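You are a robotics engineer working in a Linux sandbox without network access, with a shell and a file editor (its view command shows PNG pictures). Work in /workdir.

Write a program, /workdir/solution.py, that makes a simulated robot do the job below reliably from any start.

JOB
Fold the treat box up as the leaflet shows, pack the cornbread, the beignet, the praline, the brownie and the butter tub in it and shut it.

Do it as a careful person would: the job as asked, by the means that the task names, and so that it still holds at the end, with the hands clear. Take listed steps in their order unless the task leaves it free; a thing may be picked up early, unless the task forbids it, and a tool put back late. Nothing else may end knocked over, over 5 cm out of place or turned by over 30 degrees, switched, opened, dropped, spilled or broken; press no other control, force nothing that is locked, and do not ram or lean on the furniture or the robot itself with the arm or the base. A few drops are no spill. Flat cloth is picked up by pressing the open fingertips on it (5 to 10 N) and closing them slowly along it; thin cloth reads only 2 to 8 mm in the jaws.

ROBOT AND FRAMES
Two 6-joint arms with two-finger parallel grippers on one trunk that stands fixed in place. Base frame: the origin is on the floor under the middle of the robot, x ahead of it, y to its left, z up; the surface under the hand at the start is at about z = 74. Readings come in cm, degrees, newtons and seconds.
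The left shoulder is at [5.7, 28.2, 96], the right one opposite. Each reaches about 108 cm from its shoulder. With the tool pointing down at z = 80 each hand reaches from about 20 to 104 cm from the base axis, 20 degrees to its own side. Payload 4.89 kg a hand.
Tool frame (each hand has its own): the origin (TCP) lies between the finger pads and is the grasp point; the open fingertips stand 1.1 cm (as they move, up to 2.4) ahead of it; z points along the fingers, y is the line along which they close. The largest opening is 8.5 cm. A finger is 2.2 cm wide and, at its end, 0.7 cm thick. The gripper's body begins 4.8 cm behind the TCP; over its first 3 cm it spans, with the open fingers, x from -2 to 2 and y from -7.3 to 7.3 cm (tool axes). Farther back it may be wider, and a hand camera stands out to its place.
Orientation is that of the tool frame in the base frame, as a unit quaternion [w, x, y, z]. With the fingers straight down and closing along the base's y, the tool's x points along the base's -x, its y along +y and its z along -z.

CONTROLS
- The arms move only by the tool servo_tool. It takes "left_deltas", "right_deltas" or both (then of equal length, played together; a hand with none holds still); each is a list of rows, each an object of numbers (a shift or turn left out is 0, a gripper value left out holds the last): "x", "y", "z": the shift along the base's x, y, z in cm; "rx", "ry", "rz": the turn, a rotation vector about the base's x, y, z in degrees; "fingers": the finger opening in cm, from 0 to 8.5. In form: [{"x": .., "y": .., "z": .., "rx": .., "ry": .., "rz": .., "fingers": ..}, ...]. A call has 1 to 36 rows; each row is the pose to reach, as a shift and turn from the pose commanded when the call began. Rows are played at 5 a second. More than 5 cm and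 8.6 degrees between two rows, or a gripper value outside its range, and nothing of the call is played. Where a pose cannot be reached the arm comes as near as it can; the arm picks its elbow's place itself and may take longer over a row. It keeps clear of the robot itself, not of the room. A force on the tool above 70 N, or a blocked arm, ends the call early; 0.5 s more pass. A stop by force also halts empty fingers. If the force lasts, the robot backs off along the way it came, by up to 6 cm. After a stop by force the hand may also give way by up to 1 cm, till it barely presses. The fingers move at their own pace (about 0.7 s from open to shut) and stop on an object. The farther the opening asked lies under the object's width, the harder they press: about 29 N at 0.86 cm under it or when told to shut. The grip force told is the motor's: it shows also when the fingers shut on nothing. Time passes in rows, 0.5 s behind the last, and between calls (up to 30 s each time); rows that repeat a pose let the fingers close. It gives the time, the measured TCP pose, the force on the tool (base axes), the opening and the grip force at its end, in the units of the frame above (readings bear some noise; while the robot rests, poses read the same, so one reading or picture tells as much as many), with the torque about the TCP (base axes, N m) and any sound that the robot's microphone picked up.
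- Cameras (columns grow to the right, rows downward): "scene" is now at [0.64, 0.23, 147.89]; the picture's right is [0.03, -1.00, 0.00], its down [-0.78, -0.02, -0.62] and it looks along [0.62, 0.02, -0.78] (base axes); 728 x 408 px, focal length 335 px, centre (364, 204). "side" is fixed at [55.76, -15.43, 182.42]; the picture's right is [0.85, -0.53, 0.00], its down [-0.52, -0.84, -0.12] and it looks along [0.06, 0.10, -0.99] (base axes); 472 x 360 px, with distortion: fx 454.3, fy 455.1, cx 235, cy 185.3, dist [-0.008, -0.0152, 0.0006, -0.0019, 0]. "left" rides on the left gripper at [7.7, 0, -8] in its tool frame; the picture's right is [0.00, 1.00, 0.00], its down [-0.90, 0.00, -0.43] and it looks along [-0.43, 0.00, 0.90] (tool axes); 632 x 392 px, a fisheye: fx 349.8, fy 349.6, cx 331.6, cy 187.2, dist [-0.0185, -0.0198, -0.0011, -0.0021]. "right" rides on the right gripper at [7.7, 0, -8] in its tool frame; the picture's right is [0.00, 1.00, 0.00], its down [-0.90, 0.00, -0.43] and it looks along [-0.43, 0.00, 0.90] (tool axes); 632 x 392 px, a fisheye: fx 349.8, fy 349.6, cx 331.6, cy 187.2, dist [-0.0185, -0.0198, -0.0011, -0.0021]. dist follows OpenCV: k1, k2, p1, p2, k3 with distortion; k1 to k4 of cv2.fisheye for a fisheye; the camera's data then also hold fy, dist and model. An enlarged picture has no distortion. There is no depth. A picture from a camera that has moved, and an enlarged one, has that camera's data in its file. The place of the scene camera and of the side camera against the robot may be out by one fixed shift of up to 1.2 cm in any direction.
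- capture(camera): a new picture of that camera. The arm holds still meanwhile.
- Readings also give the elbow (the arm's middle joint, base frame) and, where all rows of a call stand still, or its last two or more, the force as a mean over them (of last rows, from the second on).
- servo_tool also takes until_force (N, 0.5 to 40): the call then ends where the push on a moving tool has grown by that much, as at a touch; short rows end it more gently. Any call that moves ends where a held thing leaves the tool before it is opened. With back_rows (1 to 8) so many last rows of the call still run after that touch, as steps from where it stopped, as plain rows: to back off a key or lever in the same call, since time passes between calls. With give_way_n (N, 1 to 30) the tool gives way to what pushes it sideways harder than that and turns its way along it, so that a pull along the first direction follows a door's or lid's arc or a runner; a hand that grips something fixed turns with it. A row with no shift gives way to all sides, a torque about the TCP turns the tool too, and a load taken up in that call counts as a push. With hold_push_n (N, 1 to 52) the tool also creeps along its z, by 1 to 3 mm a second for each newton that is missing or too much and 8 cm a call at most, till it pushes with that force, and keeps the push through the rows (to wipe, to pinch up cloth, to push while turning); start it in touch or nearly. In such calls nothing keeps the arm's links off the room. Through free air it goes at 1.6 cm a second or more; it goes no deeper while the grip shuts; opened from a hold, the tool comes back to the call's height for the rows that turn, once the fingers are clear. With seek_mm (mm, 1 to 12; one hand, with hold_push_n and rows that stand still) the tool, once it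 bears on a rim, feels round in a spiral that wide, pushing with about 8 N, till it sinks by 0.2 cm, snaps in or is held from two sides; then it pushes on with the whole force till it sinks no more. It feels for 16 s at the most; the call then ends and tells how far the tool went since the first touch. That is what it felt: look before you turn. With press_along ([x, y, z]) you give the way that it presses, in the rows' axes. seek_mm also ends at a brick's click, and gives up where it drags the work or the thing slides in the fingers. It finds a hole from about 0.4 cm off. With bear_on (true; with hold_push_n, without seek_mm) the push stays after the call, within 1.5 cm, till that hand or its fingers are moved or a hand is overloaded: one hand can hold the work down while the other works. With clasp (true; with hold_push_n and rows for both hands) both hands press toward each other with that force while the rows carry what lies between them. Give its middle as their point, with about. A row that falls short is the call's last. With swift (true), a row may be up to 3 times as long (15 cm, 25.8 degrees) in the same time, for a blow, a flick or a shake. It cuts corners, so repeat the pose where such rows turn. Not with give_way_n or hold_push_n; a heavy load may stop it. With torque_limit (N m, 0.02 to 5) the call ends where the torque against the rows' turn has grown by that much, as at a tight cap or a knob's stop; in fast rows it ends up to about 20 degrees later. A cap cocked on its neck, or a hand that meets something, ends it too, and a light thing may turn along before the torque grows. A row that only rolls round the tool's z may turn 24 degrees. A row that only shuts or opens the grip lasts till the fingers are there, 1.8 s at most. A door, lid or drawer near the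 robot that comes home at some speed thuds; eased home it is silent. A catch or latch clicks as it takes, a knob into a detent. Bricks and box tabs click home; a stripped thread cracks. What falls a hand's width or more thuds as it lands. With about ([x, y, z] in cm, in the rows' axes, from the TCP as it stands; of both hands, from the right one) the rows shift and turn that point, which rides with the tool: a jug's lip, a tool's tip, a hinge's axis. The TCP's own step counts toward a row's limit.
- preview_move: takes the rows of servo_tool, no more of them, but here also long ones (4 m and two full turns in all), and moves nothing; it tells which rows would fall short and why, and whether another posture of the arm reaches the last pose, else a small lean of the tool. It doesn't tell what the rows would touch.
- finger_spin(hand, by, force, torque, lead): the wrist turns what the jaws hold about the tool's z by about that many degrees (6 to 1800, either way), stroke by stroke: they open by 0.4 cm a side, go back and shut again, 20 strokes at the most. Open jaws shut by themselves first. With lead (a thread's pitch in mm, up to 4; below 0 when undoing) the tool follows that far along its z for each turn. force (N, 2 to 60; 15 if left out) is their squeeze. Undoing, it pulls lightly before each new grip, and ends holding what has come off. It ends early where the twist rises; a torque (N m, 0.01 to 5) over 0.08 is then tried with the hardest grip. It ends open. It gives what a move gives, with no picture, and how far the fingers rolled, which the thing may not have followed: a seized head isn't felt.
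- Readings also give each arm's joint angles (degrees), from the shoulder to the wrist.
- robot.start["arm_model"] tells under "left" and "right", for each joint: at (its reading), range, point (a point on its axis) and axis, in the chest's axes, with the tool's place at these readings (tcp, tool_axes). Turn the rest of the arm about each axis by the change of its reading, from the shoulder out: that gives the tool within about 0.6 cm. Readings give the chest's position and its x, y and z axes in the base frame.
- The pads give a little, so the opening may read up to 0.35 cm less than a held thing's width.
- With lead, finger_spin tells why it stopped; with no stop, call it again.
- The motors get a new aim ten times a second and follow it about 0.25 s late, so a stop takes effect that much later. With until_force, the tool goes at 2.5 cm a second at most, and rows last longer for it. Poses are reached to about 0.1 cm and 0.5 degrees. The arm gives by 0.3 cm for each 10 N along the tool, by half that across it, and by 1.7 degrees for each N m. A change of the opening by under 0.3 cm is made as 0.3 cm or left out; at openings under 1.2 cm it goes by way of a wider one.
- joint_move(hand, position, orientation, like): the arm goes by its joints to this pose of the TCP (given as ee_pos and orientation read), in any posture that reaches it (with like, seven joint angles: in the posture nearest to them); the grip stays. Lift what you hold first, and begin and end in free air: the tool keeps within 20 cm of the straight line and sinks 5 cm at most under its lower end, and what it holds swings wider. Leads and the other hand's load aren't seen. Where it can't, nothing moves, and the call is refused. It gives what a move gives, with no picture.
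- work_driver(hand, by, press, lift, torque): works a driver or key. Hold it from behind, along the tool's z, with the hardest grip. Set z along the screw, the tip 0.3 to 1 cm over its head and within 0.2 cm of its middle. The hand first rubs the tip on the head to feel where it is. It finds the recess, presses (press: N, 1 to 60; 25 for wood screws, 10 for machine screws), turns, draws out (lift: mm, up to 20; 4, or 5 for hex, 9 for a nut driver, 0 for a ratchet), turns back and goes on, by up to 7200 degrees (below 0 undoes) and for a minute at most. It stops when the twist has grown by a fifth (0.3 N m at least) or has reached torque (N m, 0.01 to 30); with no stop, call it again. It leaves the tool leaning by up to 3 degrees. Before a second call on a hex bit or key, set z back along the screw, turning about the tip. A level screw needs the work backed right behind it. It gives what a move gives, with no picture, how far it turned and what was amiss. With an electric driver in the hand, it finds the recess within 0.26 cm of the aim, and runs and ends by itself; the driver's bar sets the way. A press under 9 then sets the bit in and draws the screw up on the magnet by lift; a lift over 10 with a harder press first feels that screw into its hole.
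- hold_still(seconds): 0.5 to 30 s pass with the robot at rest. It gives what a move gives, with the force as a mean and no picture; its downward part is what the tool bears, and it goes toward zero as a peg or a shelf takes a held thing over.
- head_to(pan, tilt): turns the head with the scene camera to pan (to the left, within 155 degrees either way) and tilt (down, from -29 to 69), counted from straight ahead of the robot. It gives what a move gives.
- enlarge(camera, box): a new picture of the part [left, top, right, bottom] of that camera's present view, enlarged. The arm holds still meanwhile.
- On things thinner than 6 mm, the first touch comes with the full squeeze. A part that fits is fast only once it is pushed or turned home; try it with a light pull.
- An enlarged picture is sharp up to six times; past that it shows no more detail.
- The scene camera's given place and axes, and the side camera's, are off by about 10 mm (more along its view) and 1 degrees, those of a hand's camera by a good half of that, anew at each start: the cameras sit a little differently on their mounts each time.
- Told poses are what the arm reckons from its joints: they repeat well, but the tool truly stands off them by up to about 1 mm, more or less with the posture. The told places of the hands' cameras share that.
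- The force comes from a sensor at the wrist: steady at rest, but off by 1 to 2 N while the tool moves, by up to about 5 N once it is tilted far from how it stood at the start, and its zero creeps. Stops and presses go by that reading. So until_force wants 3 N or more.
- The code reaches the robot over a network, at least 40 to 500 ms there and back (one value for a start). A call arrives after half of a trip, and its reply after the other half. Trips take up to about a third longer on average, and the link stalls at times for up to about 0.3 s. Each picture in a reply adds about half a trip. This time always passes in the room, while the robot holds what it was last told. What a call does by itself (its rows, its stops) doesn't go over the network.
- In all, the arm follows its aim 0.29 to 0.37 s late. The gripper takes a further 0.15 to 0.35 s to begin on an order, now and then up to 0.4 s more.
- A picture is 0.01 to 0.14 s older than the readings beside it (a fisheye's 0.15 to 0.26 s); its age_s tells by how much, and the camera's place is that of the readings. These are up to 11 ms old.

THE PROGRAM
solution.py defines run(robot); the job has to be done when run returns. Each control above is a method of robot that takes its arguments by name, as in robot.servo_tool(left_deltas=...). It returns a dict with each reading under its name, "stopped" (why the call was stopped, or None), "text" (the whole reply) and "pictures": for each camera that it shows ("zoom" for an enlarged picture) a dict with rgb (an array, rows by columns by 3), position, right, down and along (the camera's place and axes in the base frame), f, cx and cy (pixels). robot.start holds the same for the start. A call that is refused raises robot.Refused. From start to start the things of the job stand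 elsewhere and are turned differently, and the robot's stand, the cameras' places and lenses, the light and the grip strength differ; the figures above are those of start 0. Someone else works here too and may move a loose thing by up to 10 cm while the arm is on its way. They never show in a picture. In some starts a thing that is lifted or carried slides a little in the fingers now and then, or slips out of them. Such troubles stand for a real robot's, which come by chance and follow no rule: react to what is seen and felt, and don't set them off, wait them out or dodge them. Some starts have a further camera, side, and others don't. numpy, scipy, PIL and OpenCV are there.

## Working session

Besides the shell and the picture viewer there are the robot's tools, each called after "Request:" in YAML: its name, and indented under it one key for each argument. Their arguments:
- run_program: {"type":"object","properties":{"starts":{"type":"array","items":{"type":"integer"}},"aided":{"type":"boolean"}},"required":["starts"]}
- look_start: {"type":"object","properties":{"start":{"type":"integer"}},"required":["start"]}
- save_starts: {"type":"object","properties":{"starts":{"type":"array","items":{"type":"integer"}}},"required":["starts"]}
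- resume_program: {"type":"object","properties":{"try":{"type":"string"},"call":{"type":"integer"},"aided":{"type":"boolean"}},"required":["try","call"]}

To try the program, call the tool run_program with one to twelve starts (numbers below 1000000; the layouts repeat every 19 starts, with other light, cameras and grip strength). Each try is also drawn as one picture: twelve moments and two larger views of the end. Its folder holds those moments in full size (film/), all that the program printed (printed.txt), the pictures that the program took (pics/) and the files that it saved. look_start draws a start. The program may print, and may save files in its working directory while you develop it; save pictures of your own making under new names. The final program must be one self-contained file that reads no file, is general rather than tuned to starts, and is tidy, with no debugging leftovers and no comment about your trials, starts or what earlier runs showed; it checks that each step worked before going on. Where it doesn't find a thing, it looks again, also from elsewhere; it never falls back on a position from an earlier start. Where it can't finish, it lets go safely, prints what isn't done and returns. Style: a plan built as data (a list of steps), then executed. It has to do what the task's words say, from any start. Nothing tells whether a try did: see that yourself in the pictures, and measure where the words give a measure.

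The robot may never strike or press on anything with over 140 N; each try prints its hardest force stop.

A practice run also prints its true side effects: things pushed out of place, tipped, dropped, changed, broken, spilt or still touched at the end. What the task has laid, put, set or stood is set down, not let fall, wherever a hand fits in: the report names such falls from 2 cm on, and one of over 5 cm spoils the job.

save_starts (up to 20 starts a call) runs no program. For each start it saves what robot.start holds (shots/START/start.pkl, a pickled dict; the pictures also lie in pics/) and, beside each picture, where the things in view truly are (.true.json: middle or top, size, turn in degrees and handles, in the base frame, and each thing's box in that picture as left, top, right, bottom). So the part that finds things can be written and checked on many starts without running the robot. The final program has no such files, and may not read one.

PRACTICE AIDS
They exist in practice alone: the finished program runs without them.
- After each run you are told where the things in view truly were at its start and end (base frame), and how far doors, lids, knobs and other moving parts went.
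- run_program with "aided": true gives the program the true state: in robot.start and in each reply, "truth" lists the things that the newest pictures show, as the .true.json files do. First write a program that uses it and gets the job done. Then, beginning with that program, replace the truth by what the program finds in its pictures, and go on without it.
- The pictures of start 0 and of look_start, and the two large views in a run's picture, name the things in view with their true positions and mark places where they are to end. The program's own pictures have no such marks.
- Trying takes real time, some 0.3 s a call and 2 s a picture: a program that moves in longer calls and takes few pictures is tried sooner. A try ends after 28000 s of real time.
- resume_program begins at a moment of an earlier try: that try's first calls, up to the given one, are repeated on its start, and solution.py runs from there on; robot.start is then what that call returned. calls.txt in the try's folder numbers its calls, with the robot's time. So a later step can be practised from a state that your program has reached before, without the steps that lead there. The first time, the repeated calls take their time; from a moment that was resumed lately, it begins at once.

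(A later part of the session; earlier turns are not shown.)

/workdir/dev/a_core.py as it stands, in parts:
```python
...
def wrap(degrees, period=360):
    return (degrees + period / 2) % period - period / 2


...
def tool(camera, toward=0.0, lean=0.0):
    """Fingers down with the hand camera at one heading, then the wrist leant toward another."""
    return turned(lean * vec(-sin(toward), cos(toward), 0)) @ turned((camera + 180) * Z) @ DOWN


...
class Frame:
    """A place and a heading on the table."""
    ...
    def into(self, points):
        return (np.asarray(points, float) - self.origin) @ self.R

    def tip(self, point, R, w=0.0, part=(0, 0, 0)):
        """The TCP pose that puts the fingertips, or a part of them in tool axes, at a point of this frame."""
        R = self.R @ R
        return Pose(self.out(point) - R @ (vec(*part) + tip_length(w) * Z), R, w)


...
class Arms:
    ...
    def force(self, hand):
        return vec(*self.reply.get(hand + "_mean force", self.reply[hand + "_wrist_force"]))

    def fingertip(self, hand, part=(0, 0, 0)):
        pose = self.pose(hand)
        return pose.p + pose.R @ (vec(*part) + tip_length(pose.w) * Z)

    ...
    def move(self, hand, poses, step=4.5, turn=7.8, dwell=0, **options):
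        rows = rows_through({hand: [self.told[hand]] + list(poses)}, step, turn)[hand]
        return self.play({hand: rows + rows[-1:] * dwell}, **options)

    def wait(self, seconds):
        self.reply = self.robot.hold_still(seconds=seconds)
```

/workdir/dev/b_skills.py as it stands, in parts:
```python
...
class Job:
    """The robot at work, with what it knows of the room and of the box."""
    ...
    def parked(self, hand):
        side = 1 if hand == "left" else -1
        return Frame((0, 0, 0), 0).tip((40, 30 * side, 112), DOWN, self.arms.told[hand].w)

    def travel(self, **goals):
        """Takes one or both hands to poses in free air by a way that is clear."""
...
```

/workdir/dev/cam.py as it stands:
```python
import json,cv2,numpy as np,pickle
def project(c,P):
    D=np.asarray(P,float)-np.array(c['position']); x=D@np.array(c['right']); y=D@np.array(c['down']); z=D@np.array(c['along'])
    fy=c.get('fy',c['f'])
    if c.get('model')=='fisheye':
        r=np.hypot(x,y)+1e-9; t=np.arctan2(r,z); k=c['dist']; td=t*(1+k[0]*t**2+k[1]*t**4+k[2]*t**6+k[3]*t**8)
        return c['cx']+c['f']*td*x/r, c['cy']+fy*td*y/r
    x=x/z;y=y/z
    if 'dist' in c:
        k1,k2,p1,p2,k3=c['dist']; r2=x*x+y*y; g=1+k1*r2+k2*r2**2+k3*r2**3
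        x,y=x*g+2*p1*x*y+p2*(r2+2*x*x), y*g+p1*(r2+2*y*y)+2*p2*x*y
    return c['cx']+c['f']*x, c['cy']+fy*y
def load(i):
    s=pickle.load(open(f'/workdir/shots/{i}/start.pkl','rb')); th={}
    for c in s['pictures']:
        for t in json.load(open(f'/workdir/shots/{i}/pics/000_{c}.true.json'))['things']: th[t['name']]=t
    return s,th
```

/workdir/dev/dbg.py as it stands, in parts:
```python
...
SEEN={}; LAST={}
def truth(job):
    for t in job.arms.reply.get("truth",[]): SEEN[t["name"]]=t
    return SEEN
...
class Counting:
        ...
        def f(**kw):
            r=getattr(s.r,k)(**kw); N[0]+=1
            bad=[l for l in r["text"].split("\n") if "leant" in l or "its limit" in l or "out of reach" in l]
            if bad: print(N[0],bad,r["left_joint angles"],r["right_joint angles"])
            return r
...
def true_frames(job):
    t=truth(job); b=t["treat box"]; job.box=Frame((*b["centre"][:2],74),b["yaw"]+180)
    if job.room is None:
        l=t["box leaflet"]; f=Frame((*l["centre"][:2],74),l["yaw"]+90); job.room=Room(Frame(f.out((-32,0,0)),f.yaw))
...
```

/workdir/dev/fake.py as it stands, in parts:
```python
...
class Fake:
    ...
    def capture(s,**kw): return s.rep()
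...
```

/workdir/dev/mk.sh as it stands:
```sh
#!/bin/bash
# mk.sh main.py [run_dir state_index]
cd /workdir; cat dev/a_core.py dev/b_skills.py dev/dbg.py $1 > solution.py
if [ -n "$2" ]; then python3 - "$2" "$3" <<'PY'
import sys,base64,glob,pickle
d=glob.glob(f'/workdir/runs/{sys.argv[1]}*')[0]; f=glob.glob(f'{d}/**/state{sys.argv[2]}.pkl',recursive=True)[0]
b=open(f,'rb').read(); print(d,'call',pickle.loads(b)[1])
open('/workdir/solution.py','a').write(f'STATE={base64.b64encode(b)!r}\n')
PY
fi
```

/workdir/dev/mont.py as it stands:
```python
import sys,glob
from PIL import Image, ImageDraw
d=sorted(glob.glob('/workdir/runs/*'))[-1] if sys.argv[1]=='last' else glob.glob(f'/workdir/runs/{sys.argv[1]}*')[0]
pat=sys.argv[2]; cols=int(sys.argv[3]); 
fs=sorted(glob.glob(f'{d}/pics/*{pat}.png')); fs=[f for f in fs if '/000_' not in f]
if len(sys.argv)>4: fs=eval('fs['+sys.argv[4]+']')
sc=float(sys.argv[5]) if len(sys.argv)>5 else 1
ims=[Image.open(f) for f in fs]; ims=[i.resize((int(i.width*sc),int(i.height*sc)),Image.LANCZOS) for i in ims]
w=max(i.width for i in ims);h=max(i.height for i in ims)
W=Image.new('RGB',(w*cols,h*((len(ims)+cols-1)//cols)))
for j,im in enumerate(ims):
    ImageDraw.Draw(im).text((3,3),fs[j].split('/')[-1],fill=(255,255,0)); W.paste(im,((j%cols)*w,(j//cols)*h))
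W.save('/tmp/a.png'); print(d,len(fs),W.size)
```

Request:
resume_program:
  try: "040_start5"
  call: 219
  aided: true

```text
start 5: the program ran to its end; ended at 536 s after 21 calls; force stops 0; side effects: none; picture: runs/041_start5/film.png
truly, at the start (base frame, cm): treat box middle [68.9, -23.1, 74.1], turned 178.0 degrees; cornbread middle [57.0, 21.4, 75.9], turned -86.0 degrees; treat box inside top [68.9, -23.2, 74.2], turned 178.0 degrees; beignet middle [57.0, 5.4, 76.0], turned -87.0 degrees; praline middle [65.2, 17.3, 75.7], turned -70.0 degrees; brownie middle [57.0, 13.4, 75.8], turned -96.0 degrees; butter tub middle [65.2, 9.3, 75.9], turned -90.0 degrees; treat box right side middle [57.6, -22.6, 74.1], turned to -0.0 degrees (shut 90.0, open 0.0); treat box right front ear middle [58.0, -12.5, 74.1], turned to -0.0 degrees (shut 90.0, open 0.0); treat box right back ear middle [57.2, -32.7, 74.1], turned to 0.0 degrees (shut 90.0, open 0.0); treat box front wall middle [69.3, -12.9, 74.1], turned to -0.0 degrees (shut 90.0, open 0.0); box leaflet middle [81.9, 20.5, 87.3], turned -90.0 degrees; treat box wall top middle [69.4, -10.0, 74.1], turned to -0.0 degrees (shut 90.0, open 0.0); treat box inner wall middle [69.5, -7.1, 74.1], turned to -0.0 degrees (shut 90.0, open 0.0); treat box back wall middle [68.5, -33.3, 74.1], turned to -0.0 degrees (shut 90.0, open 0.0); teal cutting board middle [61.0, 13.4, 74.4], turned -90.0 degrees
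truly, at the end (base frame, cm): treat box middle [66.6, -11.6, 74.1], turned -180.0 degrees; cornbread middle [57.0, 21.4, 75.9], turned -86.0 degrees; treat box inside top [66.6, -11.7, 74.2], turned -180.0 degrees; beignet middle [57.0, 5.4, 76.0], turned -87.0 degrees; praline middle [65.2, 17.3, 75.7], turned -70.0 degrees; brownie middle [57.0, 13.4, 75.8], turned -96.0 degrees; butter tub middle [65.2, 9.3, 75.9], turned -90.0 degrees; treat box lid flap middle [66.5, -7.1, 85.7], turned to 101.2 degrees (shut 90.0, open 0.0); treat box lid middle [66.6, -13.9, 83.6], turned to 60.1 degrees (shut 90.0, open 0.0); treat box wall top middle [66.5, -4.3, 79.5], turned to 87.8 degrees (shut 90.0, open 0.0); treat box right lid wing middle [58.6, -12.4, 82.2], turned to 98.8 degrees (shut 90.0, open 0.0); treat box left lid wing middle [74.4, -12.3, 82.2], turned to 100.3 degrees (shut 90.0, open 0.0); treat box front wall middle [66.5, -4.1, 76.8], turned to 89.5 degrees (shut 90.0, open 0.0); treat box inner wall middle [66.5, -4.6, 76.9], turned to 91.4 degrees (shut 90.0, open 0.0); treat box right front ear middle [60.9, -4.4, 76.7], turned to 89.6 degrees (shut 90.0, open 0.0); treat box back wall middle [66.6, -19.3, 76.8], turned to 84.0 degrees (shut 90.0, open 0.0)
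truly, parts that move: treat box right side turns from 90 (shut) to 0 (open) degrees: -0 at the start, -0 to 91.3 on the way, 91.2 at the end; treat box right front ear turns from 90 (shut) to 0 (open) degrees: -0 at the start, -0 to 89.6 on the way, 89.6 at the end; treat box right back ear turns from 90 (shut) to 0 (open) degrees: 0 at the start, 0 to 90.7 on the way, 90.5 at the end; treat box front wall turns from 90 (shut) to 0 (open) degrees: -0 at the start, -0 to 90.4 on the way, 89.5 at the end; treat box wall top turns from 90 (shut) to 0 (open) degrees: -0 at the start, -0 to 87.8 on the way, 87.8 at the end; treat box inner wall turns from 90 (shut) to 0 (open) degrees: -0 at the start, -0 to 96.2 on the way, 91.4 at the end; treat box back wall turns from 90 (shut) to 0 (open) degrees: -0 at the start, -0.1 to 90.5 on the way, 84 at the end; treat box left side turns from 90 (shut) to 0 (open) degrees: 91.3 at the start, 91.2 to 91.3 on the way, 91.2 at the end
== 14 shut_lid [] at call 219
  stance 2.0 right cam-90 lean30@-90 hold[-0.  8.] cam90 lean25@90
#221 t511 up box[0.  0.  0.1] 0/0 bw=90 flap=96 fw=90 fwg=100 iw=91 lid=58 nbe=90 nw=99 wt=88 F [-2.1  1.7 20.2] [-0.2 -1.3  0. ]
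#222 t512 unheld box[0.  0.1 0.1] 0/0 F [-2.1  0.2  0.7] [-0.2 -1.   0. ]
#224 t515 guided box[0.  0.2 0.1] 0/0 flap=111 lid=67 ns=91 F [-2.2  1.5  0.8] [-0.5 -0.9  0.2]
#225 t517 (90, 72) box[0.  0.2 0.1] 0/0 flap=122 lid=74 F [-2.1  2.3  1. ] [ 0.  -2.1  2. ]
#226 t518 (90, 77) box[0.  0.2 0.1] 0/0 flap=142 lid=78 F [-1.9  4.3  0.5] [-1.7 -4.   9.3]
#230 t520 (90, 84) box[0.  0.4 0.1] 0/0 flap=101 lid=91 F [-2.3  0.2  0.5] [ 0.  -1.   0.8]
#231 t522 (90, 90) box[0.1 0.5 0.1] 0/0 flap=103 lid=93 F [-2.3  0.7  0.3] [-4.9 -3.5 18.1]
#232 t523 pressed box[0.1 0.5 0.1] 0/0 fs=91 F [-1.9  0.7  0.2] [-1.1 -1.4  3.1]
#233 t530 held box[0.1 0.5 0.1] 0/0 F [-2.   0.6  0.2] [-0.7 -1.6  3.2]
#236 t531 eased box[0.1 0.5 0.1] 0/0 bw=89 flap=101 lid=85 F [-2.   0.6  0.1] [ 0.1 -0.8 -0.2]
#237 t532 off box[0.1 0.5 0.1] 0/0 bw=84 lid=60 nfe=90 F [-2.1  0.2  0.3] [-0.2 -0.5 -0.9]
#238 t536 done box[0.1 0.5 0.1] 0/0 F [-2.2  0.1  0.5] [-0.2 -0.6 -0.8]
```

```bash
cd /workdir; python3 dev/mont.py last zoom 3 : 0.66
```

```text
/workdir/runs/041_start5 3 (1440, 269)
```

View /tmp/a.png

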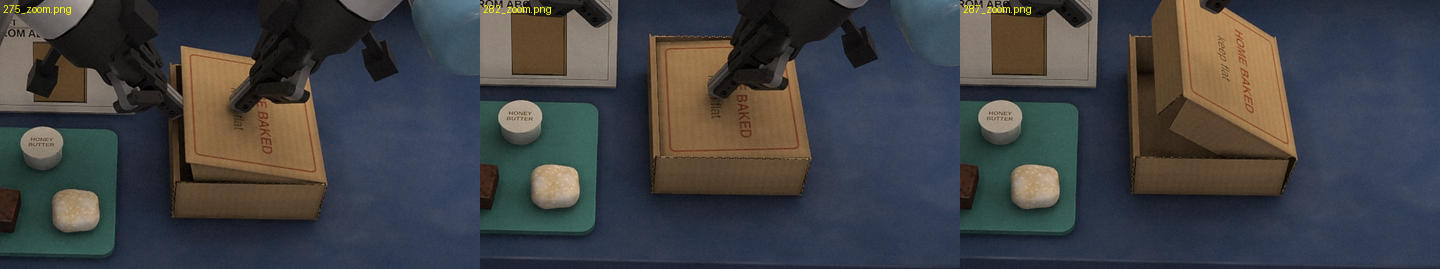

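```bash
cd /workdir; python3 - <<'EOF'
import sys; sys.path.insert(0,'dev')
from cam import load
import numpy as np
for n in ("cornbread","beignet","praline","brownie","butter tub"):
    S=set()
    for i in range(19):
        s,th=load(i)
        if n in th: S.add(tuple(th[n]['size']))
    print(n,S)
s,th=load(5); print(th['cornbread']); print(th['teal cutting board']); print([k for k in th])
EOF
cat > dev/e9.py <<'EOF'
def run(robot):
    job=Job(Counting(robot)); true_frames(job); A=job.arms; T=job.room.table
    job.travel(right=T.tip((-9,-62,8),tool(90),5.2))
    for h in (1,2,3,3.5,4,4.4,4.8,5.3):
        A.move("right",[T.tip((-6.5,-62,-h),tool(90),5.2)],dwell=2)
        A.move("right",[T.tip((-2.5,-62,-h),tool(90),5.2)],step=0.25,until_force=3)
        print(h,T.into(A.fingertip("right")),A.force("right"))
        A.move("right",[T.tip((-6.5,-62,-h),tool(90),5.2)])
    A.move("right",[T.tip((-9,-62,20),tool(90),5.2)])
    for n in ("cornbread","beignet","praline","brownie","butter tub"):
        t=SEEN[n]; f=Frame((*t["centre"][:2],74.8),t["yaw"]+90); w=t["size"][0]
        job.travel(left=f.tip((0,0,9),tool(180),6.2))
        A.move("left",[f.tip((0,0,0.6),tool(180),6.2)],dwell=1)
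        out=[]
        for d in (0.15,0.0,-0.1,-0.2,-0.3):
            A.move("left",[f.tip((0,0,0.6),tool(180),w+0.6)],dwell=2)
            A.move("left",[f.tip((0,0,0.6),tool(180),w+d)],dwell=4)
            out.append((d,A.reply["left_grip_width"],A.reply["left_finger_force"]))
            if A.reply["left_finger_force"]>5: break
        print(n,t["size"],out)
        f0=A.force("left"); ww=A.told["left"].w
        A.move("left",[f.tip((0,0,4),tool(180),ww)],dwell=4); print("  lifted",A.force("left")-f0,A.reply["left_grip_width"],A.reply["left_finger_force"],truth(job)[n]["centre"],A.reply["text"].split("\n")[0][:200])
        A.move("left",[f.tip((0,0,0.6),tool(180),ww)],dwell=1)
        A.move("left",[f.tip((0,0,0.6),tool(180),6.2)],dwell=4)
        A.move("left",[f.tip((0,0,9),tool(180),6.2)])
    print(A.reply["text"])
EOF
dev/mk.sh dev/e9.py
```

```text
cornbread {(4.6, 4.6, 2.3)}
beignet {(4.7, 4.5, 2.4)}
praline {(4.3, 4.1, 1.8)}
brownie {(4.2, 4.2, 2.1)}
butter tub {(4.5, 4.5, 2.3)}
{'name': 'cornbread', 'centre': [57.0, 21.4, 75.9], 'size': [4.6, 4.6, 2.3], 'yaw': -86.0, 'tilt': 0, 'foot_top_z': [74.8, 77.1], 'box': [177, 100, 193, 118]}
{'name': 'teal cutting board', 'centre': [61.0, 13.4, 74.4], 'size': [24.0, 17.0, 0.8], 'yaw': -90.0, 'tilt': 0, 'foot_top_z': [74.0, 74.8], 'box': [172, 93, 232, 166]}
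['treat box', 'cornbread', 'treat box inside', 'beignet', 'praline', 'brownie', 'butter tub', 'treat box right side', 'treat box right front ear', 'treat box right back ear', 'treat box front wall', 'box leaflet', 'treat box wall top', 'treat box inner wall', 'treat box back wall', 'teal cutting board']
```

Request:
run_program:
  starts: [5]
  aided: true

```text
start 5: the program ran to its end; ended at 167 s after 110 calls; force stops 0; side effects: treat cornbread broken; picture: runs/042_start5/film.png
truly, at the start (base frame, cm): treat box middle [68.9, -23.1, 74.1], turned 178.0 degrees; cornbread middle [57.0, 21.4, 75.9], turned -86.0 degrees; treat box inside top [68.9, -23.2, 74.2], turned 178.0 degrees; beignet middle [57.0, 5.4, 76.0], turned -87.0 degrees; praline middle [65.2, 17.3, 75.7], turned -70.0 degrees; brownie middle [57.0, 13.4, 75.8], turned -96.0 degrees; butter tub middle [65.2, 9.3, 75.9], turned -90.0 degrees; treat box right side middle [57.6, -22.6, 74.1], turned to -0.0 degrees (shut 90.0, open 0.0); treat box right front ear middle [58.0, -12.5, 74.1], turned to -0.0 degrees (shut 90.0, open 0.0); treat box right back ear middle [57.2, -32.7, 74.1], turned to 0.0 degrees (shut 90.0, open 0.0); treat box front wall middle [69.3, -12.9, 74.1], turned to -0.0 degrees (shut 90.0, open 0.0); box leaflet middle [81.9, 20.5, 87.3], turned -90.0 degrees; treat box wall top middle [69.4, -10.0, 74.1], turned to -0.0 degrees (shut 90.0, open 0.0); treat box inner wall middle [69.5, -7.1, 74.1], turned to -0.0 degrees (shut 90.0, open 0.0); treat box back wall middle [68.5, -33.3, 74.1], turned to -0.0 degrees (shut 90.0, open 0.0); teal cutting board middle [61.0, 13.4, 74.4], turned -90.0 degrees
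truly, at the end (base frame, cm): treat box middle [68.9, -23.1, 74.1], turned 178.0 degrees; cornbread middle [56.9, 21.7, 75.8], turned -86.0 degrees; treat box inside top [68.9, -23.2, 74.2], turned 178.0 degrees; beignet middle [57.0, 5.3, 76.0], turned -87.0 degrees; praline middle [65.3, 17.4, 75.7], turned -70.0 degrees; brownie middle [57.0, 13.4, 75.8], turned -96.0 degrees; butter tub middle [61.2, 11.7, 75.9], turned -133.0 degrees; teal cutting board middle [61.0, 13.4, 74.4], turned -90.0 degrees; box leaflet middle [81.9, 20.5, 87.3], turned -90.0 degrees; treat box inner wall middle [69.5, -7.1, 74.1], turned to -0.0 degrees (shut 90.0, open 0.0); treat box wall top middle [69.4, -10.0, 74.1], turned to -0.0 degrees (shut 90.0, open 0.0); treat box front wall middle [69.3, -12.9, 74.1], turned to -0.0 degrees (shut 90.0, open 0.0); treat box right front ear middle [58.0, -12.5, 74.1], turned to -0.0 degrees (shut 90.0, open 0.0); treat box right lid wing middle [57.7, -43.0, 74.1], turned to 0.0 degrees (shut 90.0, open 0.0); treat box right back ear middle [57.2, -32.7, 74.1], turned to 0.0 degrees (shut 90.0, open 0.0); treat box left front ear middle [80.5, -13.4, 74.1], turned to -0.0 degrees (shut 90.0, open 0.0)
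truly, parts that move: treat box right side turns from 90 (shut) to 0 (open) degrees: -0 at the start, -0 to -0 on the way, -0 at the end; treat box right front ear turns from 90 (shut) to 0 (open) degrees: -0 at the start, -0 to -0 on the way, -0 at the end; treat box right back ear turns from 90 (shut) to 0 (open) degrees: 0 at the start, 0 to 0 on the way, 0 at the end; treat box front wall turns from 90 (shut) to 0 (open) degrees: -0 at the start, -0 to -0 on the way, -0 at the end; treat box wall top turns from 90 (shut) to 0 (open) degrees: -0 at the start, -0 to -0 on the way, -0 at the end; treat box inner wall turns from 90 (shut) to 0 (open) degrees: -0 at the start, -0 to -0 on the way, -0 at the end; treat box back wall turns from 90 (shut) to 0 (open) degrees: -0 at the start, -0 to -0 on the way, -0 at the end; treat box right lid wing turns from 90 (shut) to 0 (open) degrees: 0 at the start, 0 to 0 on the way, 0 at the end
1 [ -3.98 -61.99  -1.01] [-0.3 -0.3  0.2]
2 [ -4.01 -61.98  -2.02] [-1.4 -0.7 -0.5]
3 [ -4.04 -62.    -3.02] [-1.6 -0.4 -0.1]
3.5 [ -4.1  -61.99  -3.54] [-1.1 -0.5 -0.3]
4 [ -4.17 -62.01  -3.9 ] [ 0.  -0.1  2. ]
4.4 [ -4.88 -61.98  -4.26] [-0.2  0.4  2.1]
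4.8 [ -5.73 -61.99  -4.76] [-1.6  0.1  2.7]
5.3 [ -5.9  -61.95  -5.25] [-1.1 -0.1  0.4]
cornbread [4.6, 4.6, 2.3] [(0.15, 4.71, 0.0), (0.0, 4.65, 0.0), (-0.1, 4.55, 1.3), (-0.2, 4.37, 0.2), (-0.3, 4.37, 0.0)]
  lifted [-0.5   0.24 -0.08] 4.37 0.1 [57.0, 21.3, 75.9] t: 64.6
beignet [4.7, 4.5, 2.4] [(0.15, 4.92, 0.2), (0.0, 4.71, 0.0), (-0.1, 4.65, 1.2), (-0.2, 4.55, 1.1), (-0.3, 4.49, 1.4)]
  lifted [ 0.15 -0.32 -0.23] 4.49 1.5 [57.0, 5.4, 79.3] t: 91.1
praline [4.3, 4.1, 1.8] [(0.15, 4.49, 0.1), (0.0, 4.28, 0.0), (-0.1, 4.23, 0.6), (-0.2, 4.07, 0.1), (-0.3, 4.05, 0.8)]
  lifted [-0.35  0.01  0.06] 4.05 0.8 [65.2, 17.4, 79.2] t: 116.4
brownie [4.2, 4.2, 2.1] [(0.15, 4.32, 0.0), (0.0, 4.23, 0.0), (-0.1, 4.16, 1.3), (-0.2, 3.91, 1.3), (-0.3, 3.89, 1.6)]
  lifted [-0.42 -0.33  0.15] 3.89 1.3 [57.0, 13.4, 79.3] t: 140.2
butter tub [4.5, 4.5, 2.3] [(0.15, 4.65, 0.1), (0.0, 4.55, 0.0), (-0.1, 4.44, 0.1), (-0.2, 4.37, 0.1), (-0.3, 4.23, 0.1)]
  lifted [ 1.21 -0.07  0.44] 4.23 0.1 [61.8, 11.7, 75.9] t: 163.5
t: 167.2
left_ee_pos: [65.17, 9.44, 85.64]
left_orientation: [0.0, -0.001, 1.0, -0.002]
left_wrist_force: [0.1, 0.8, -0.2]
left_wrist_torque: [-0.11, 0.01, -0.01]
left_grip_width: 6.23
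left_finger_force: 0.1
left_joint angles: [17.3, 33.4, 0.0, 90.0, 123.5, 89.9, 17.5]
left_elbow: [28.21, 34.39, 131.48]
right_ee_pos: [40.89, -41.46, 96.08]
right_orientation: [0.001, 0.707, 0.708, 0.0]
right_wrist_force: [0.0, -0.4, 0.0]
right_wrist_torque: [0.07, 0.01, 0.0]
right_grip_width: 5.2
right_finger_force: 0.1
right_joint angles: [-21.6, -18.6, 0.0, 132.7, 114.2, 90.1, 68.3]
right_elbow: [-6.3, -36.39, 136.28]
left joints allow a turn about the tool's z of: [190.0, -150.0]
chest position: [-0.01, 0.01, 96.0]
chest axes: [[1.0, 0.0, -0.0001], [0.0, 1.0, 0.0], [0.0001, 0.0, 1.0]]
head pan, tilt: [1.4, 49.7]
```

View /workdir/runs/042_start5/film.png

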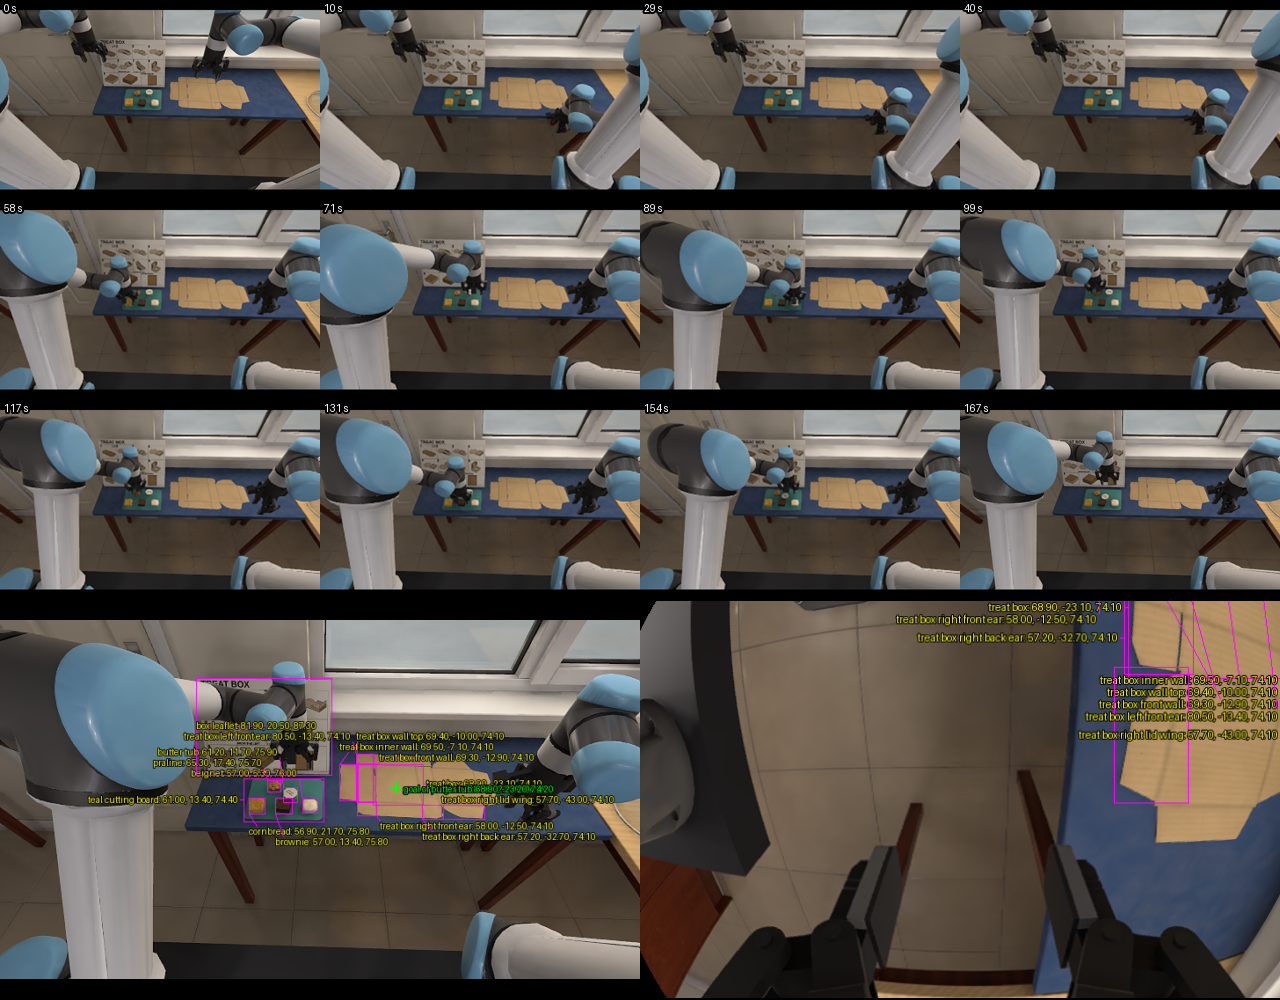

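```bash
cd /workdir; sed -n 26,50p runs/042_start5/calls.txt | cut -c1-200; sed -n 92,112p runs/042_start5/calls.txt | cut -c1-200; ls runs/042_start5 runs/042_start5/film
```

```text
26 42.2 s servo_tool
27 44.4 s servo_tool
28 45.7 s servo_tool
29 46.9 s servo_tool
30 48.9 s servo_tool
31 50.4 s servo_tool
32 52.0 s servo_tool
33 53.2 s servo_tool
34 54.9 s servo_tool
35 56.1 s servo_tool
36 58.1 s servo_tool
37 59.5 s servo_tool
38 61.3 s servo_tool
39 63.0 s servo_tool
40 64.6 s servo_tool
41 66.3 s servo_tool
42 68.0 s servo_tool
43 69.0 s servo_tool
44 70.8 s servo_tool
45 72.1 s servo_tool
46 73.3 s servo_tool
47 75.3 s servo_tool
48 77.0 s servo_tool
49 78.6 s servo_tool
50 79.8 s servo_tool
92 141.2 s servo_tool
93 142.8 s servo_tool
94 143.9 s servo_tool
95 145.5 s servo_tool
96 146.7 s servo_tool
97 148.0 s servo_tool
98 150.0 s servo_tool
99 151.6 s servo_tool
100 153.3 s servo_tool
101 154.5 s servo_tool
102 156.1 s servo_tool
103 157.4 s servo_tool
104 159.0 s servo_tool
105 160.2 s servo_tool
106 161.9 s servo_tool
107 163.5 s servo_tool
108 164.5 s servo_tool
109 166.2 s servo_tool
110 167.2 s servo_tool
runs/042_start5:
calls.txt
film
film.png
pics
printed.txt
solution.py

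runs/042_start5/film:
00_0s.png
01_10s.png
02_29s.png
03_40s.png
04_58s.png
05_71s.png
06_89s.png
07_99s.png
08_117s.png
09_131s.png
10_154s.png
11_167s.png
```

```bash
cd /workdir; cat > dev/e9.py <<'EOF'
def run(robot):
    job=Job(Counting(robot)); true_frames(job); A=job.arms; T=job.room.table
    V={(39.3,-21.7):0.12,(46.2,-26.1):0.22,(38.8,-23.6):0.35,(42.9,-24.2):0.55}
    d=V[min(V,key=lambda k:np.linalg.norm(job.box.origin[:2]-k))]; print("squeeze",d)
    job.travel(right=job.parked("right"))
    for n in ("cornbread","beignet","praline","brownie","butter tub"):
        for k in range(2):
            t=SEEN[n]; f=Frame((*t["centre"][:2],74.8),T.yaw+wrap(t["yaw"]+90-T.yaw,180)); w=t["size"][0]
            job.travel(left=f.tip((0,0,9),tool(180),6.2))
            A.reply=A.robot.capture(camera="left"); truth(job)
        A.move("left",[f.tip((0,0,0.75),tool(180),6.2)],dwell=1)
        out=[]
        def rd(): out.append(f"{A.reply['left_grip_width']}:{A.reply['left_finger_force']}")
        A.move("left",[f.tip((0,0,0.75),tool(180),w+0.25)],dwell=3); rd()
        A.move("left",[f.tip((0,0,0.75),tool(180),w-d)],dwell=3); rd()
        A.wait(2); rd()
        A.move("left",[f.tip((0,0,5),tool(180),w-d)],dwell=2); rd(); t=truth(job)[n]; out.append(f"z{t['centre'][2]} {t['size']}")
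        if t["centre"][2]>78: A.move("left",[f.tip((0,0,0.8),tool(180),w-d)],dwell=1)
        else: A.move("left",[f.tip((0,0,5),tool(180),6.2),f.tip((0,0,0.8),tool(180),6.2)],dwell=1)
        A.move("left",[f.tip((0,0,0.75),tool(180),w+0.3)],dwell=4)
        A.move("left",[f.tip((0,0,0.75),tool(180),w-0.1)],dwell=4); rd()
        A.move("left",[f.tip((0,0,0.75),tool(180),6.2)],dwell=4)
        A.move("left",[f.tip((0,0,9),tool(180),6.2)])
        print(n,w,*out,{k:v for k,v in truth(job)[n].items() if k not in('name','centre','size','yaw','tilt','foot_top_z','box')})
EOF
dev/mk.sh dev/e9.py
```

```text
(no output)
```

Request:
run_program:
  starts: [3,4,12,13]
  aided: true

```text
start 3: the program ran to its end; ended at 122 s after 71 calls; force stops 0; side effects: none; picture: runs/043_start3/film.png
truly, at the start (base frame, cm): treat box middle [39.3, -21.7, 74.1], turned 175.0 degrees; cornbread middle [27.9, 25.5, 75.9], turned -90.0 degrees; treat box inside top [39.3, -21.8, 74.2], turned 175.0 degrees; beignet middle [26.6, 9.5, 76.0], turned -91.0 degrees; praline middle [35.7, 20.9, 75.7], turned -74.0 degrees; brownie middle [27.3, 17.5, 75.8], turned -100.0 degrees; butter tub middle [35.1, 12.9, 75.9], turned -94.0 degrees; box leaflet middle [51.9, 20.5, 87.3], turned -90.0 degrees; door lever middle [67.2, 66.1, 102.1], turned to -0.0 degrees (shut 0.0, open 40.0); treat box left side middle [50.6, -22.8, 74.1], turned to -0.0 degrees (shut 90.0, open 0.0); treat box left front ear middle [51.5, -12.7, 74.1], turned to -0.0 degrees (shut 90.0, open 0.0); treat box left back ear middle [49.6, -32.9, 74.1], turned to 0.0 degrees (shut 90.0, open 0.0); teal cutting board middle [31.3, 17.2, 74.4], turned -94.0 degrees; treat box front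 wall middle [40.3, -11.6, 74.1], turned to -0.0 degrees (shut 90.0, open 0.0); treat box wall top middle [40.6, -8.7, 74.1], turned to -0.0 degrees (shut 90.0, open 0.0); treat box left lid wing middle [47.7, -42.9, 74.1], turned to 0.0 degrees (shut 90.0, open 0.0)
truly, at the end (base frame, cm): treat box middle [39.3, -21.7, 74.1], turned 175.0 degrees; cornbread middle [27.9, 25.5, 75.9], turned -90.0 degrees; treat box inside top [39.3, -21.8, 74.2], turned 175.0 degrees; beignet middle [26.7, 9.5, 76.0], turned -91.0 degrees; praline middle [35.7, 20.9, 75.7], turned -74.0 degrees; brownie middle [30.3, 16.4, 75.8], turned -122.0 degrees; butter tub middle [35.1, 12.8, 75.9], turned -94.0 degrees; teal cutting board middle [31.3, 17.2, 74.4], turned -94.0 degrees; box leaflet middle [51.9, 20.5, 87.3], turned -90.0 degrees; treat box inner wall middle [40.9, -5.8, 74.1], turned to -0.0 degrees (shut 90.0, open 0.0); treat box wall top middle [40.6, -8.7, 74.1], turned to -0.0 degrees (shut 90.0, open 0.0); treat box right front ear middle [29.1, -10.5, 74.1], turned to -0.0 degrees (shut 90.0, open 0.0); treat box front wall middle [40.3, -11.6, 74.1], turned to -0.0 degrees (shut 90.0, open 0.0); treat box left front ear middle [51.5, -12.7, 74.1], turned to -0.0 degrees (shut 90.0, open 0.0); treat box right side middle [28.1, -20.6, 74.1], turned to -0.0 degrees (shut 90.0, open 0.0); treat box back wall middle [38.4, -31.8, 74.1], turned to -0.0 degrees (shut 90.0, open 0.0)
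truly, parts that move: door lever turns from 0 (shut) to 40 (open) degrees: -0 at the start, -0 to -0 on the way, -0 at the end; treat box left side turns from 90 (shut) to 0 (open) degrees: -0 at the start, -0 to -0 on the way, -0 at the end; treat box left front ear turns from 90 (shut) to 0 (open) degrees: -0 at the start, -0 to -0 on the way, -0 at the end; treat box left back ear turns from 90 (shut) to 0 (open) degrees: 0 at the start, 0 to 0 on the way, 0 at the end; treat box front wall turns from 90 (shut) to 0 (open) degrees: -0 at the start, -0 to -0 on the way, -0 at the end; treat box wall top turns from 90 (shut) to 0 (open) degrees: -0 at the start, -0 to -0 on the way, -0 at the end; treat box left lid wing turns from 90 (shut) to 0 (open) degrees: 0 at the start, 0 to 0 on the way, 0 at the end; treat box back wall turns from 90 (shut) to 0 (open) degrees: -0 at the start, -0 to -0 on the way, -0 at the end
squeeze 0.12
cornbread 4.6 4.89:0.0 4.52:1.8 4.52:2.1 4.52:2.0 z80.3 [4.6, 4.6, 2.3] 4.55:0.9 {}
beignet 4.7 4.91:0.1 4.63:0.3 4.63:0.5 4.63:0.7 z80.2 [4.7, 4.5, 2.4] 4.63:0.1 {}
praline 4.3 4.55:0.0 4.21:1.4 4.21:1.5 4.21:1.3 z80.0 [4.3, 4.1, 1.8] 4.24:0.9 {}
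brownie 4.2 4.52:0.1 4.11:0.0 4.11:0.0 4.11:0.1 z75.8 [4.2, 4.2, 2.1] 4.11:0.0 {}
butter tub 4.5 4.81:0.0 4.47:1.1 4.47:1.5 4.47:0.9 z80.2 [4.5, 4.5, 2.3] 4.47:0.6 {}

start 4: the program ran to its end; ended at 100 s after 73 calls; force stops 0; side effects: none; picture: runs/043_start4/film.png
truly, at the start (base frame, cm): treat box middle [46.2, -26.1, 74.1], turned 169.0 degrees; cornbread middle [31.0, 19.3, 75.9], turned -86.0 degrees; treat box inside top [46.1, -26.2, 74.2], turned 169.0 degrees; beignet middle [30.9, 3.3, 76.0], turned -87.0 degrees; praline middle [39.1, 15.2, 75.7], turned -70.0 degrees; brownie middle [30.9, 11.3, 75.8], turned -96.0 degrees; butter tub middle [39.1, 7.2, 75.9], turned -90.0 degrees; box leaflet middle [56.6, 14.4, 87.3], turned -89.0 degrees; treat box left side middle [57.3, -28.3, 74.1], turned to -0.0 degrees (shut 90.0, open 0.0); teal cutting board middle [34.9, 11.3, 74.4], turned -90.0 degrees; treat box left front ear middle [59.2, -18.4, 74.1], turned to -0.0 degrees (shut 90.0, open 0.0); treat box left back ear middle [55.2, -38.2, 74.1], turned to 0.0 degrees (shut 90.0, open 0.0); treat box front wall middle [48.2, -16.1, 74.1], turned to -0.0 degrees (shut 90.0, open 0.0); treat box inner wall middle [49.3, -10.4, 74.1], turned to -0.0 degrees (shut 90.0, open 0.0); treat box left lid wing middle [52.3, -48.1, 74.1], turned to 0.0 degrees (shut 90.0, open 0.0); treat box wall top middle [48.8, -13.3, 74.1], turned to -0.0 degrees (shut 90.0, open 0.0)
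truly, at the end (base frame, cm): treat box middle [46.2, -26.1, 74.1], turned 169.0 degrees; cornbread middle [30.9, 19.3, 75.9], turned -86.0 degrees; treat box inside top [46.1, -26.2, 74.2], turned 169.0 degrees; beignet middle [30.9, 3.3, 76.0], turned -87.0 degrees; praline middle [39.1, 15.2, 75.7], turned -70.0 degrees; brownie middle [30.9, 11.3, 75.8], turned -96.0 degrees; butter tub middle [39.1, 7.2, 75.9], turned -90.0 degrees; teal cutting board middle [34.9, 11.3, 74.4], turned -90.0 degrees; box leaflet middle [56.6, 14.4, 87.3], turned -89.0 degrees; treat box inner wall middle [49.3, -10.4, 74.1], turned to -0.0 degrees (shut 90.0, open 0.0); treat box right front ear middle [37.1, -13.9, 74.1], turned to -0.0 degrees (shut 90.0, open 0.0); treat box wall top middle [48.8, -13.3, 74.1], turned to -0.0 degrees (shut 90.0, open 0.0); treat box front wall middle [48.2, -16.1, 74.1], turned to -0.0 degrees (shut 90.0, open 0.0); treat box right side middle [35.1, -23.9, 74.1], turned to -0.0 degrees (shut 90.0, open 0.0); treat box left front ear middle [59.2, -18.4, 74.1], turned to -0.0 degrees (shut 90.0, open 0.0); treat box back wall middle [44.2, -36.1, 74.1], turned to -0.0 degrees (shut 90.0, open 0.0)
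truly, parts that move: treat box left side turns from 90 (shut) to 0 (open) degrees: -0 at the start, -0 to -0 on the way, -0 at the end; treat box left front ear turns from 90 (shut) to 0 (open) degrees: -0 at the start, -0 to -0 on the way, -0 at the end; treat box left back ear turns from 90 (shut) to 0 (open) degrees: 0 at the start, 0 to 0 on the way, 0 at the end; treat box front wall turns from 90 (shut) to 0 (open) degrees: -0 at the start, -0 to -0 on the way, -0 at the end; treat box inner wall turns from 90 (shut) to 0 (open) degrees: -0 at the start, -0 to -0 on the way, -0 at the end; treat box left lid wing turns from 90 (shut) to 0 (open) degrees: 0 at the start, 0 to 0 on the way, 0 at the end; treat box wall top turns from 90 (shut) to 0 (open) degrees: -0 at the start, -0 to -0 on the way, -0 at the end; treat box back wall turns from 90 (shut) to 0 (open) degrees: -0 at the start, -0 to -0 on the way, -0 at the end
squeeze 0.22
cornbread 4.6 4.84:0.2 4.51:2.7 4.51:2.2 4.51:2.9 z80.2 [4.6, 4.6, 2.3] 4.56:1.1 {}
beignet 4.7 4.92:0.1 4.6:1.2 4.6:0.8 4.6:1.4 z80.2 [4.7, 4.5, 2.4] 4.6:0.7 {}
praline 4.3 4.6:0.1 4.2:1.2 4.2:1.3 4.2:1.8 z80.0 [4.3, 4.1, 1.8] 4.24:1.0 {}
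brownie 4.2 4.39:0.0 3.92:0.8 3.92:0.8 3.92:1.7 z80.1 [4.2, 4.2, 2.1] 4.15:0.9 {}
butter tub 4.5 4.75:0.1 4.49:4.2 4.49:4.0 4.49:3.9 z80.2 [4.5, 4.5, 2.3] 4.49:1.1 {}

start 12: the program ran to its end; ended at 100 s after 71 calls; force stops 0; side effects: none; picture: runs/043_start12/film.png
truly, at the start (base frame, cm): treat box middle [38.8, -23.6, 74.1], turned 176.0 degrees; cornbread middle [26.3, 21.7, 75.9], turned -84.0 degrees; treat box inside top [38.8, -23.7, 74.2], turned 176.0 degrees; beignet middle [26.9, 5.7, 76.0], turned -85.0 degrees; praline middle [34.6, 18.0, 75.7], turned -68.0 degrees; brownie middle [26.6, 13.7, 75.8], turned -94.0 degrees; butter tub middle [34.9, 10.0, 75.9], turned -88.0 degrees; treat box left side middle [50.1, -24.3, 74.1], turned to -0.0 degrees (shut 90.0, open 0.0); treat box left front ear middle [50.7, -14.1, 74.1], turned to -0.0 degrees (shut 90.0, open 0.0); box leaflet middle [51.8, 21.3, 87.3], turned -92.0 degrees; treat box left back ear middle [49.5, -34.4, 74.1], turned to 0.0 degrees (shut 90.0, open 0.0); door lever middle [67.2, 66.1, 102.1], turned to -0.0 degrees (shut 0.0, open 40.0); treat box front wall middle [39.4, -13.4, 74.1], turned to -0.0 degrees (shut 90.0, open 0.0); treat box left lid wing middle [47.9, -44.5, 74.1], turned to 0.0 degrees (shut 90.0, open 0.0); treat box wall top middle [39.6, -10.5, 74.1], turned to -0.0 degrees (shut 90.0, open 0.0); treat box back wall middle [38.2, -33.7, 74.1], turned to -0.0 degrees (shut 90.0, open 0.0)
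truly, at the end (base frame, cm): treat box middle [38.8, -23.6, 74.1], turned 176.0 degrees; cornbread middle [26.3, 21.7, 75.9], turned -84.0 degrees; treat box inside top [38.8, -23.7, 74.2], turned 176.0 degrees; beignet middle [26.9, 5.7, 76.0], turned -85.0 degrees; praline middle [34.6, 18.0, 75.7], turned -68.0 degrees; brownie middle [26.6, 13.7, 75.8], turned -94.0 degrees; butter tub middle [35.0, 10.0, 75.9], turned -88.0 degrees; teal cutting board middle [30.6, 13.9, 74.4], turned -88.0 degrees; box leaflet middle [51.8, 21.3, 87.3], turned -92.0 degrees; treat box inner wall middle [39.8, -7.6, 74.1], turned to -0.0 degrees (shut 90.0, open 0.0); treat box wall top middle [39.6, -10.5, 74.1], turned to -0.0 degrees (shut 90.0, open 0.0); treat box right front ear middle [28.2, -12.8, 74.1], turned to -0.0 degrees (shut 90.0, open 0.0); treat box front wall middle [39.4, -13.4, 74.1], turned to -0.0 degrees (shut 90.0, open 0.0); treat box left front ear middle [50.7, -14.1, 74.1], turned to -0.0 degrees (shut 90.0, open 0.0); treat box right side middle [27.5, -22.9, 74.1], turned to -0.0 degrees (shut 90.0, open 0.0); treat box left side middle [50.1, -24.3, 74.1], turned to -0.0 degrees (shut 90.0, open 0.0)
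truly, parts that move: treat box left side turns from 90 (shut) to 0 (open) degrees: -0 at the start, -0 to -0 on the way, -0 at the end; treat box left front ear turns from 90 (shut) to 0 (open) degrees: -0 at the start, -0 to -0 on the way, -0 at the end; treat box left back ear turns from 90 (shut) to 0 (open) degrees: 0 at the start, 0 to 0 on the way, 0 at the end; door lever turns from 0 (shut) to 40 (open) degrees: -0 at the start, -0 to -0 on the way, -0 at the end; treat box front wall turns from 90 (shut) to 0 (open) degrees: -0 at the start, -0 to -0 on the way, -0 at the end; treat box left lid wing turns from 90 (shut) to 0 (open) degrees: 0 at the start, 0 to 0 on the way, 0 at the end; treat box wall top turns from 90 (shut) to 0 (open) degrees: -0 at the start, -0 to -0 on the way, -0 at the end; treat box back wall turns from 90 (shut) to 0 (open) degrees: -0 at the start, -0 to -0 on the way, -0 at the end
squeeze 0.35
cornbread 4.6 4.83:0.2 4.41:6.1 4.41:6.5 4.41:5.9 z80.3 [4.6, 4.6, 2.3] 4.51:1.2 {}
beignet 4.7 4.91:0.1 4.47:6.1 4.47:5.5 4.47:6.3 z80.2 [4.7, 4.5, 2.4] 4.64:0.3 {}
praline 4.3 4.56:0.2 4.12:5.2 4.12:6.4 4.12:5.7 z80.0 [4.3, 4.1, 1.8] 4.24:1.1 {}
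brownie 4.2 4.51:0.0 3.84:1.5 3.84:1.9 3.84:2.2 z80.0 [4.2, 4.2, 2.1] 4.16:0.4 {}
butter tub 4.5 4.72:0.1 4.47:9.8 4.47:9.6 4.47:10.2 z80.2 [4.5, 4.5, 2.3] 4.47:2.6 {}

start 13: the program ran to its end; ended at 118 s after 71 calls; force stops 0; side effects: none; picture: runs/043_start13/film.png
truly, at the start (base frame, cm): treat box middle [42.9, -24.2, 74.1], turned 172.0 degrees; cornbread middle [32.0, 27.7, 75.9], turned -86.0 degrees; treat box inside top [42.9, -24.3, 74.2], turned 172.0 degrees; beignet middle [32.1, 11.7, 76.0], turned -87.0 degrees; praline middle [40.2, 23.7, 75.7], turned -70.0 degrees; brownie middle [32.1, 19.7, 75.8], turned -96.0 degrees; butter tub middle [40.3, 15.7, 75.9], turned -90.0 degrees; box leaflet middle [58.1, 16.4, 87.3], turned -90.0 degrees; treat box left front ear middle [55.5, -15.6, 74.1], turned to -0.0 degrees (shut 90.0, open 0.0); treat box wall top middle [44.7, -11.2, 74.1], turned to -0.0 degrees (shut 90.0, open 0.0); treat box front wall middle [44.3, -14.1, 74.1], turned to -0.0 degrees (shut 90.0, open 0.0); treat box inner wall middle [45.1, -8.3, 74.1], turned to -0.0 degrees (shut 90.0, open 0.0); treat box left side middle [54.1, -25.7, 74.1], turned to -0.0 degrees (shut 90.0, open 0.0); treat box right front ear middle [33.2, -12.5, 74.1], turned to -0.0 degrees (shut 90.0, open 0.0); treat box left back ear middle [52.7, -35.7, 74.1], turned to 0.0 degrees (shut 90.0, open 0.0); treat box right side middle [31.7, -22.6, 74.1], turned to -0.0 degrees (shut 90.0, open 0.0)
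truly, at the end (base frame, cm): treat box middle [42.9, -24.2, 74.1], turned 172.0 degrees; cornbread middle [32.0, 27.7, 75.9], turned -86.0 degrees; treat box inside top [42.9, -24.3, 74.2], turned 172.0 degrees; beignet middle [32.2, 11.7, 76.0], turned -87.0 degrees; praline middle [40.2, 23.7, 75.7], turned -70.0 degrees; brownie middle [32.1, 19.7, 75.8], turned -96.0 degrees; butter tub middle [40.3, 15.7, 75.9], turned -89.0 degrees; teal cutting board middle [36.1, 19.7, 74.4], turned -90.0 degrees; box leaflet middle [58.1, 16.4, 87.3], turned -90.0 degrees; treat box inner wall middle [45.1, -8.3, 74.1], turned to -0.0 degrees (shut 90.0, open 0.0); treat box wall top middle [44.7, -11.2, 74.1], turned to -0.0 degrees (shut 90.0, open 0.0); treat box right front ear middle [33.2, -12.5, 74.1], turned to -0.0 degrees (shut 90.0, open 0.0); treat box front wall middle [44.3, -14.1, 74.1], turned to -0.0 degrees (shut 90.0, open 0.0); treat box left front ear middle [55.5, -15.6, 74.1], turned to -0.0 degrees (shut 90.0, open 0.0); treat box back wall middle [41.5, -34.2, 74.1], turned to -0.0 degrees (shut 90.0, open 0.0); treat box right back ear middle [30.4, -32.6, 74.1], turned to 0.0 degrees (shut 90.0, open 0.0)
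truly, parts that move: treat box left front ear turns from 90 (shut) to 0 (open) degrees: -0 at the start, -0 to -0 on the way, -0 at the end; treat box wall top turns from 90 (shut) to 0 (open) degrees: -0 at the start, -0 to -0 on the way, -0 at the end; treat box front wall turns from 90 (shut) to 0 (open) degrees: -0 at the start, -0 to -0 on the way, -0 at the end; treat box inner wall turns from 90 (shut) to 0 (open) degrees: -0 at the start, -0 to -0 on the way, -0 at the end; treat box left side turns from 90 (shut) to 0 (open) degrees: -0 at the start, -0 to -0 on the way, -0 at the end; treat box right front ear turns from 90 (shut) to 0 (open) degrees: -0 at the start, -0 to -0 on the way, -0 at the end; treat box left back ear turns from 90 (shut) to 0 (open) degrees: 0 at the start, 0 to 0 on the way, 0 at the end; treat box right side turns from 90 (shut) to 0 (open) degrees: -0 at the start, -0 to -0 on the way, -0 at the end
squeeze 0.55
cornbread 4.6 4.88:0.1 4.36:10.7 4.36:11.1 4.36:11.3 z80.2 [4.6, 4.6, 2.3] 4.52:1.0 {}
beignet 4.7 4.92:0.1 4.44:9.9 4.44:9.7 4.44:9.6 z80.3 [4.7, 4.5, 2.4] 4.6:0.7 {}
praline 4.3 4.6:0.2 4.04:10.8 4.04:11.3 4.04:11.2 z80.0 [4.3, 4.1, 1.8] 4.24:0.9 {}
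brownie 4.2 4.52:0.0 3.72:2.5 3.72:3.1 3.69:2.6 z80.0 [4.2, 4.2, 2.1] 4.12:0.5 {}
butter tub 4.5 4.8:0.1 4.48:19.5 4.48:19.4 4.48:19.3 z80.2 [4.5, 4.5, 2.3] 4.48:1.4 {}
```

```bash
cd /workdir; cat > dev/e9.py <<'EOF'
def run(robot):
    job=Job(Counting(robot)); true_frames(job); A=job.arms; T=job.room.table
    V={(68.9,-23):(0.25,-0.3,0.25,-0.3,0.25,-0.1),(46.2,-26.1):(1.6,-0.3,0.25,-0.1),(38.8,-23.6):(0.6,-0.2,0.6,-0.2,0.6,-0.2,0.25,-0.1)}
    seq=V[min(V,key=lambda k:np.linalg.norm(job.box.origin[:2]-k))]; print("seq",seq)
    job.travel(right=job.parked("right"))
    for n in ("cornbread","beignet","praline","butter tub"):
        for k in range(3):
            t=SEEN[n]; f=Frame((*t["centre"][:2],74.8),T.yaw+wrap(t["yaw"]+90-T.yaw,180)); w=t["size"][0]
            job.travel(left=f.tip((0,0,(9,4,3.5)[k]),tool(180),6.4))
            A.reply=A.robot.capture(camera="left"); truth(job)
        A.move("left",[f.tip((0,0,0.75),tool(180),6.4)],dwell=1)
        out=[]
        for d in seq:
            A.move("left",[f.tip((0,0,0.75),tool(180),w+d)],dwell=4); out.append(f"{A.reply['left_grip_width']}:{A.reply['left_finger_force']}")
        A.move("left",[f.tip((0,0,0.75),tool(180),6.2)],dwell=4)
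        A.move("left",[f.tip((0,0,9),tool(180),6.2)])
        print(n,w,*out)
EOF
dev/mk.sh dev/e9.py
```

```text
(no output)
```

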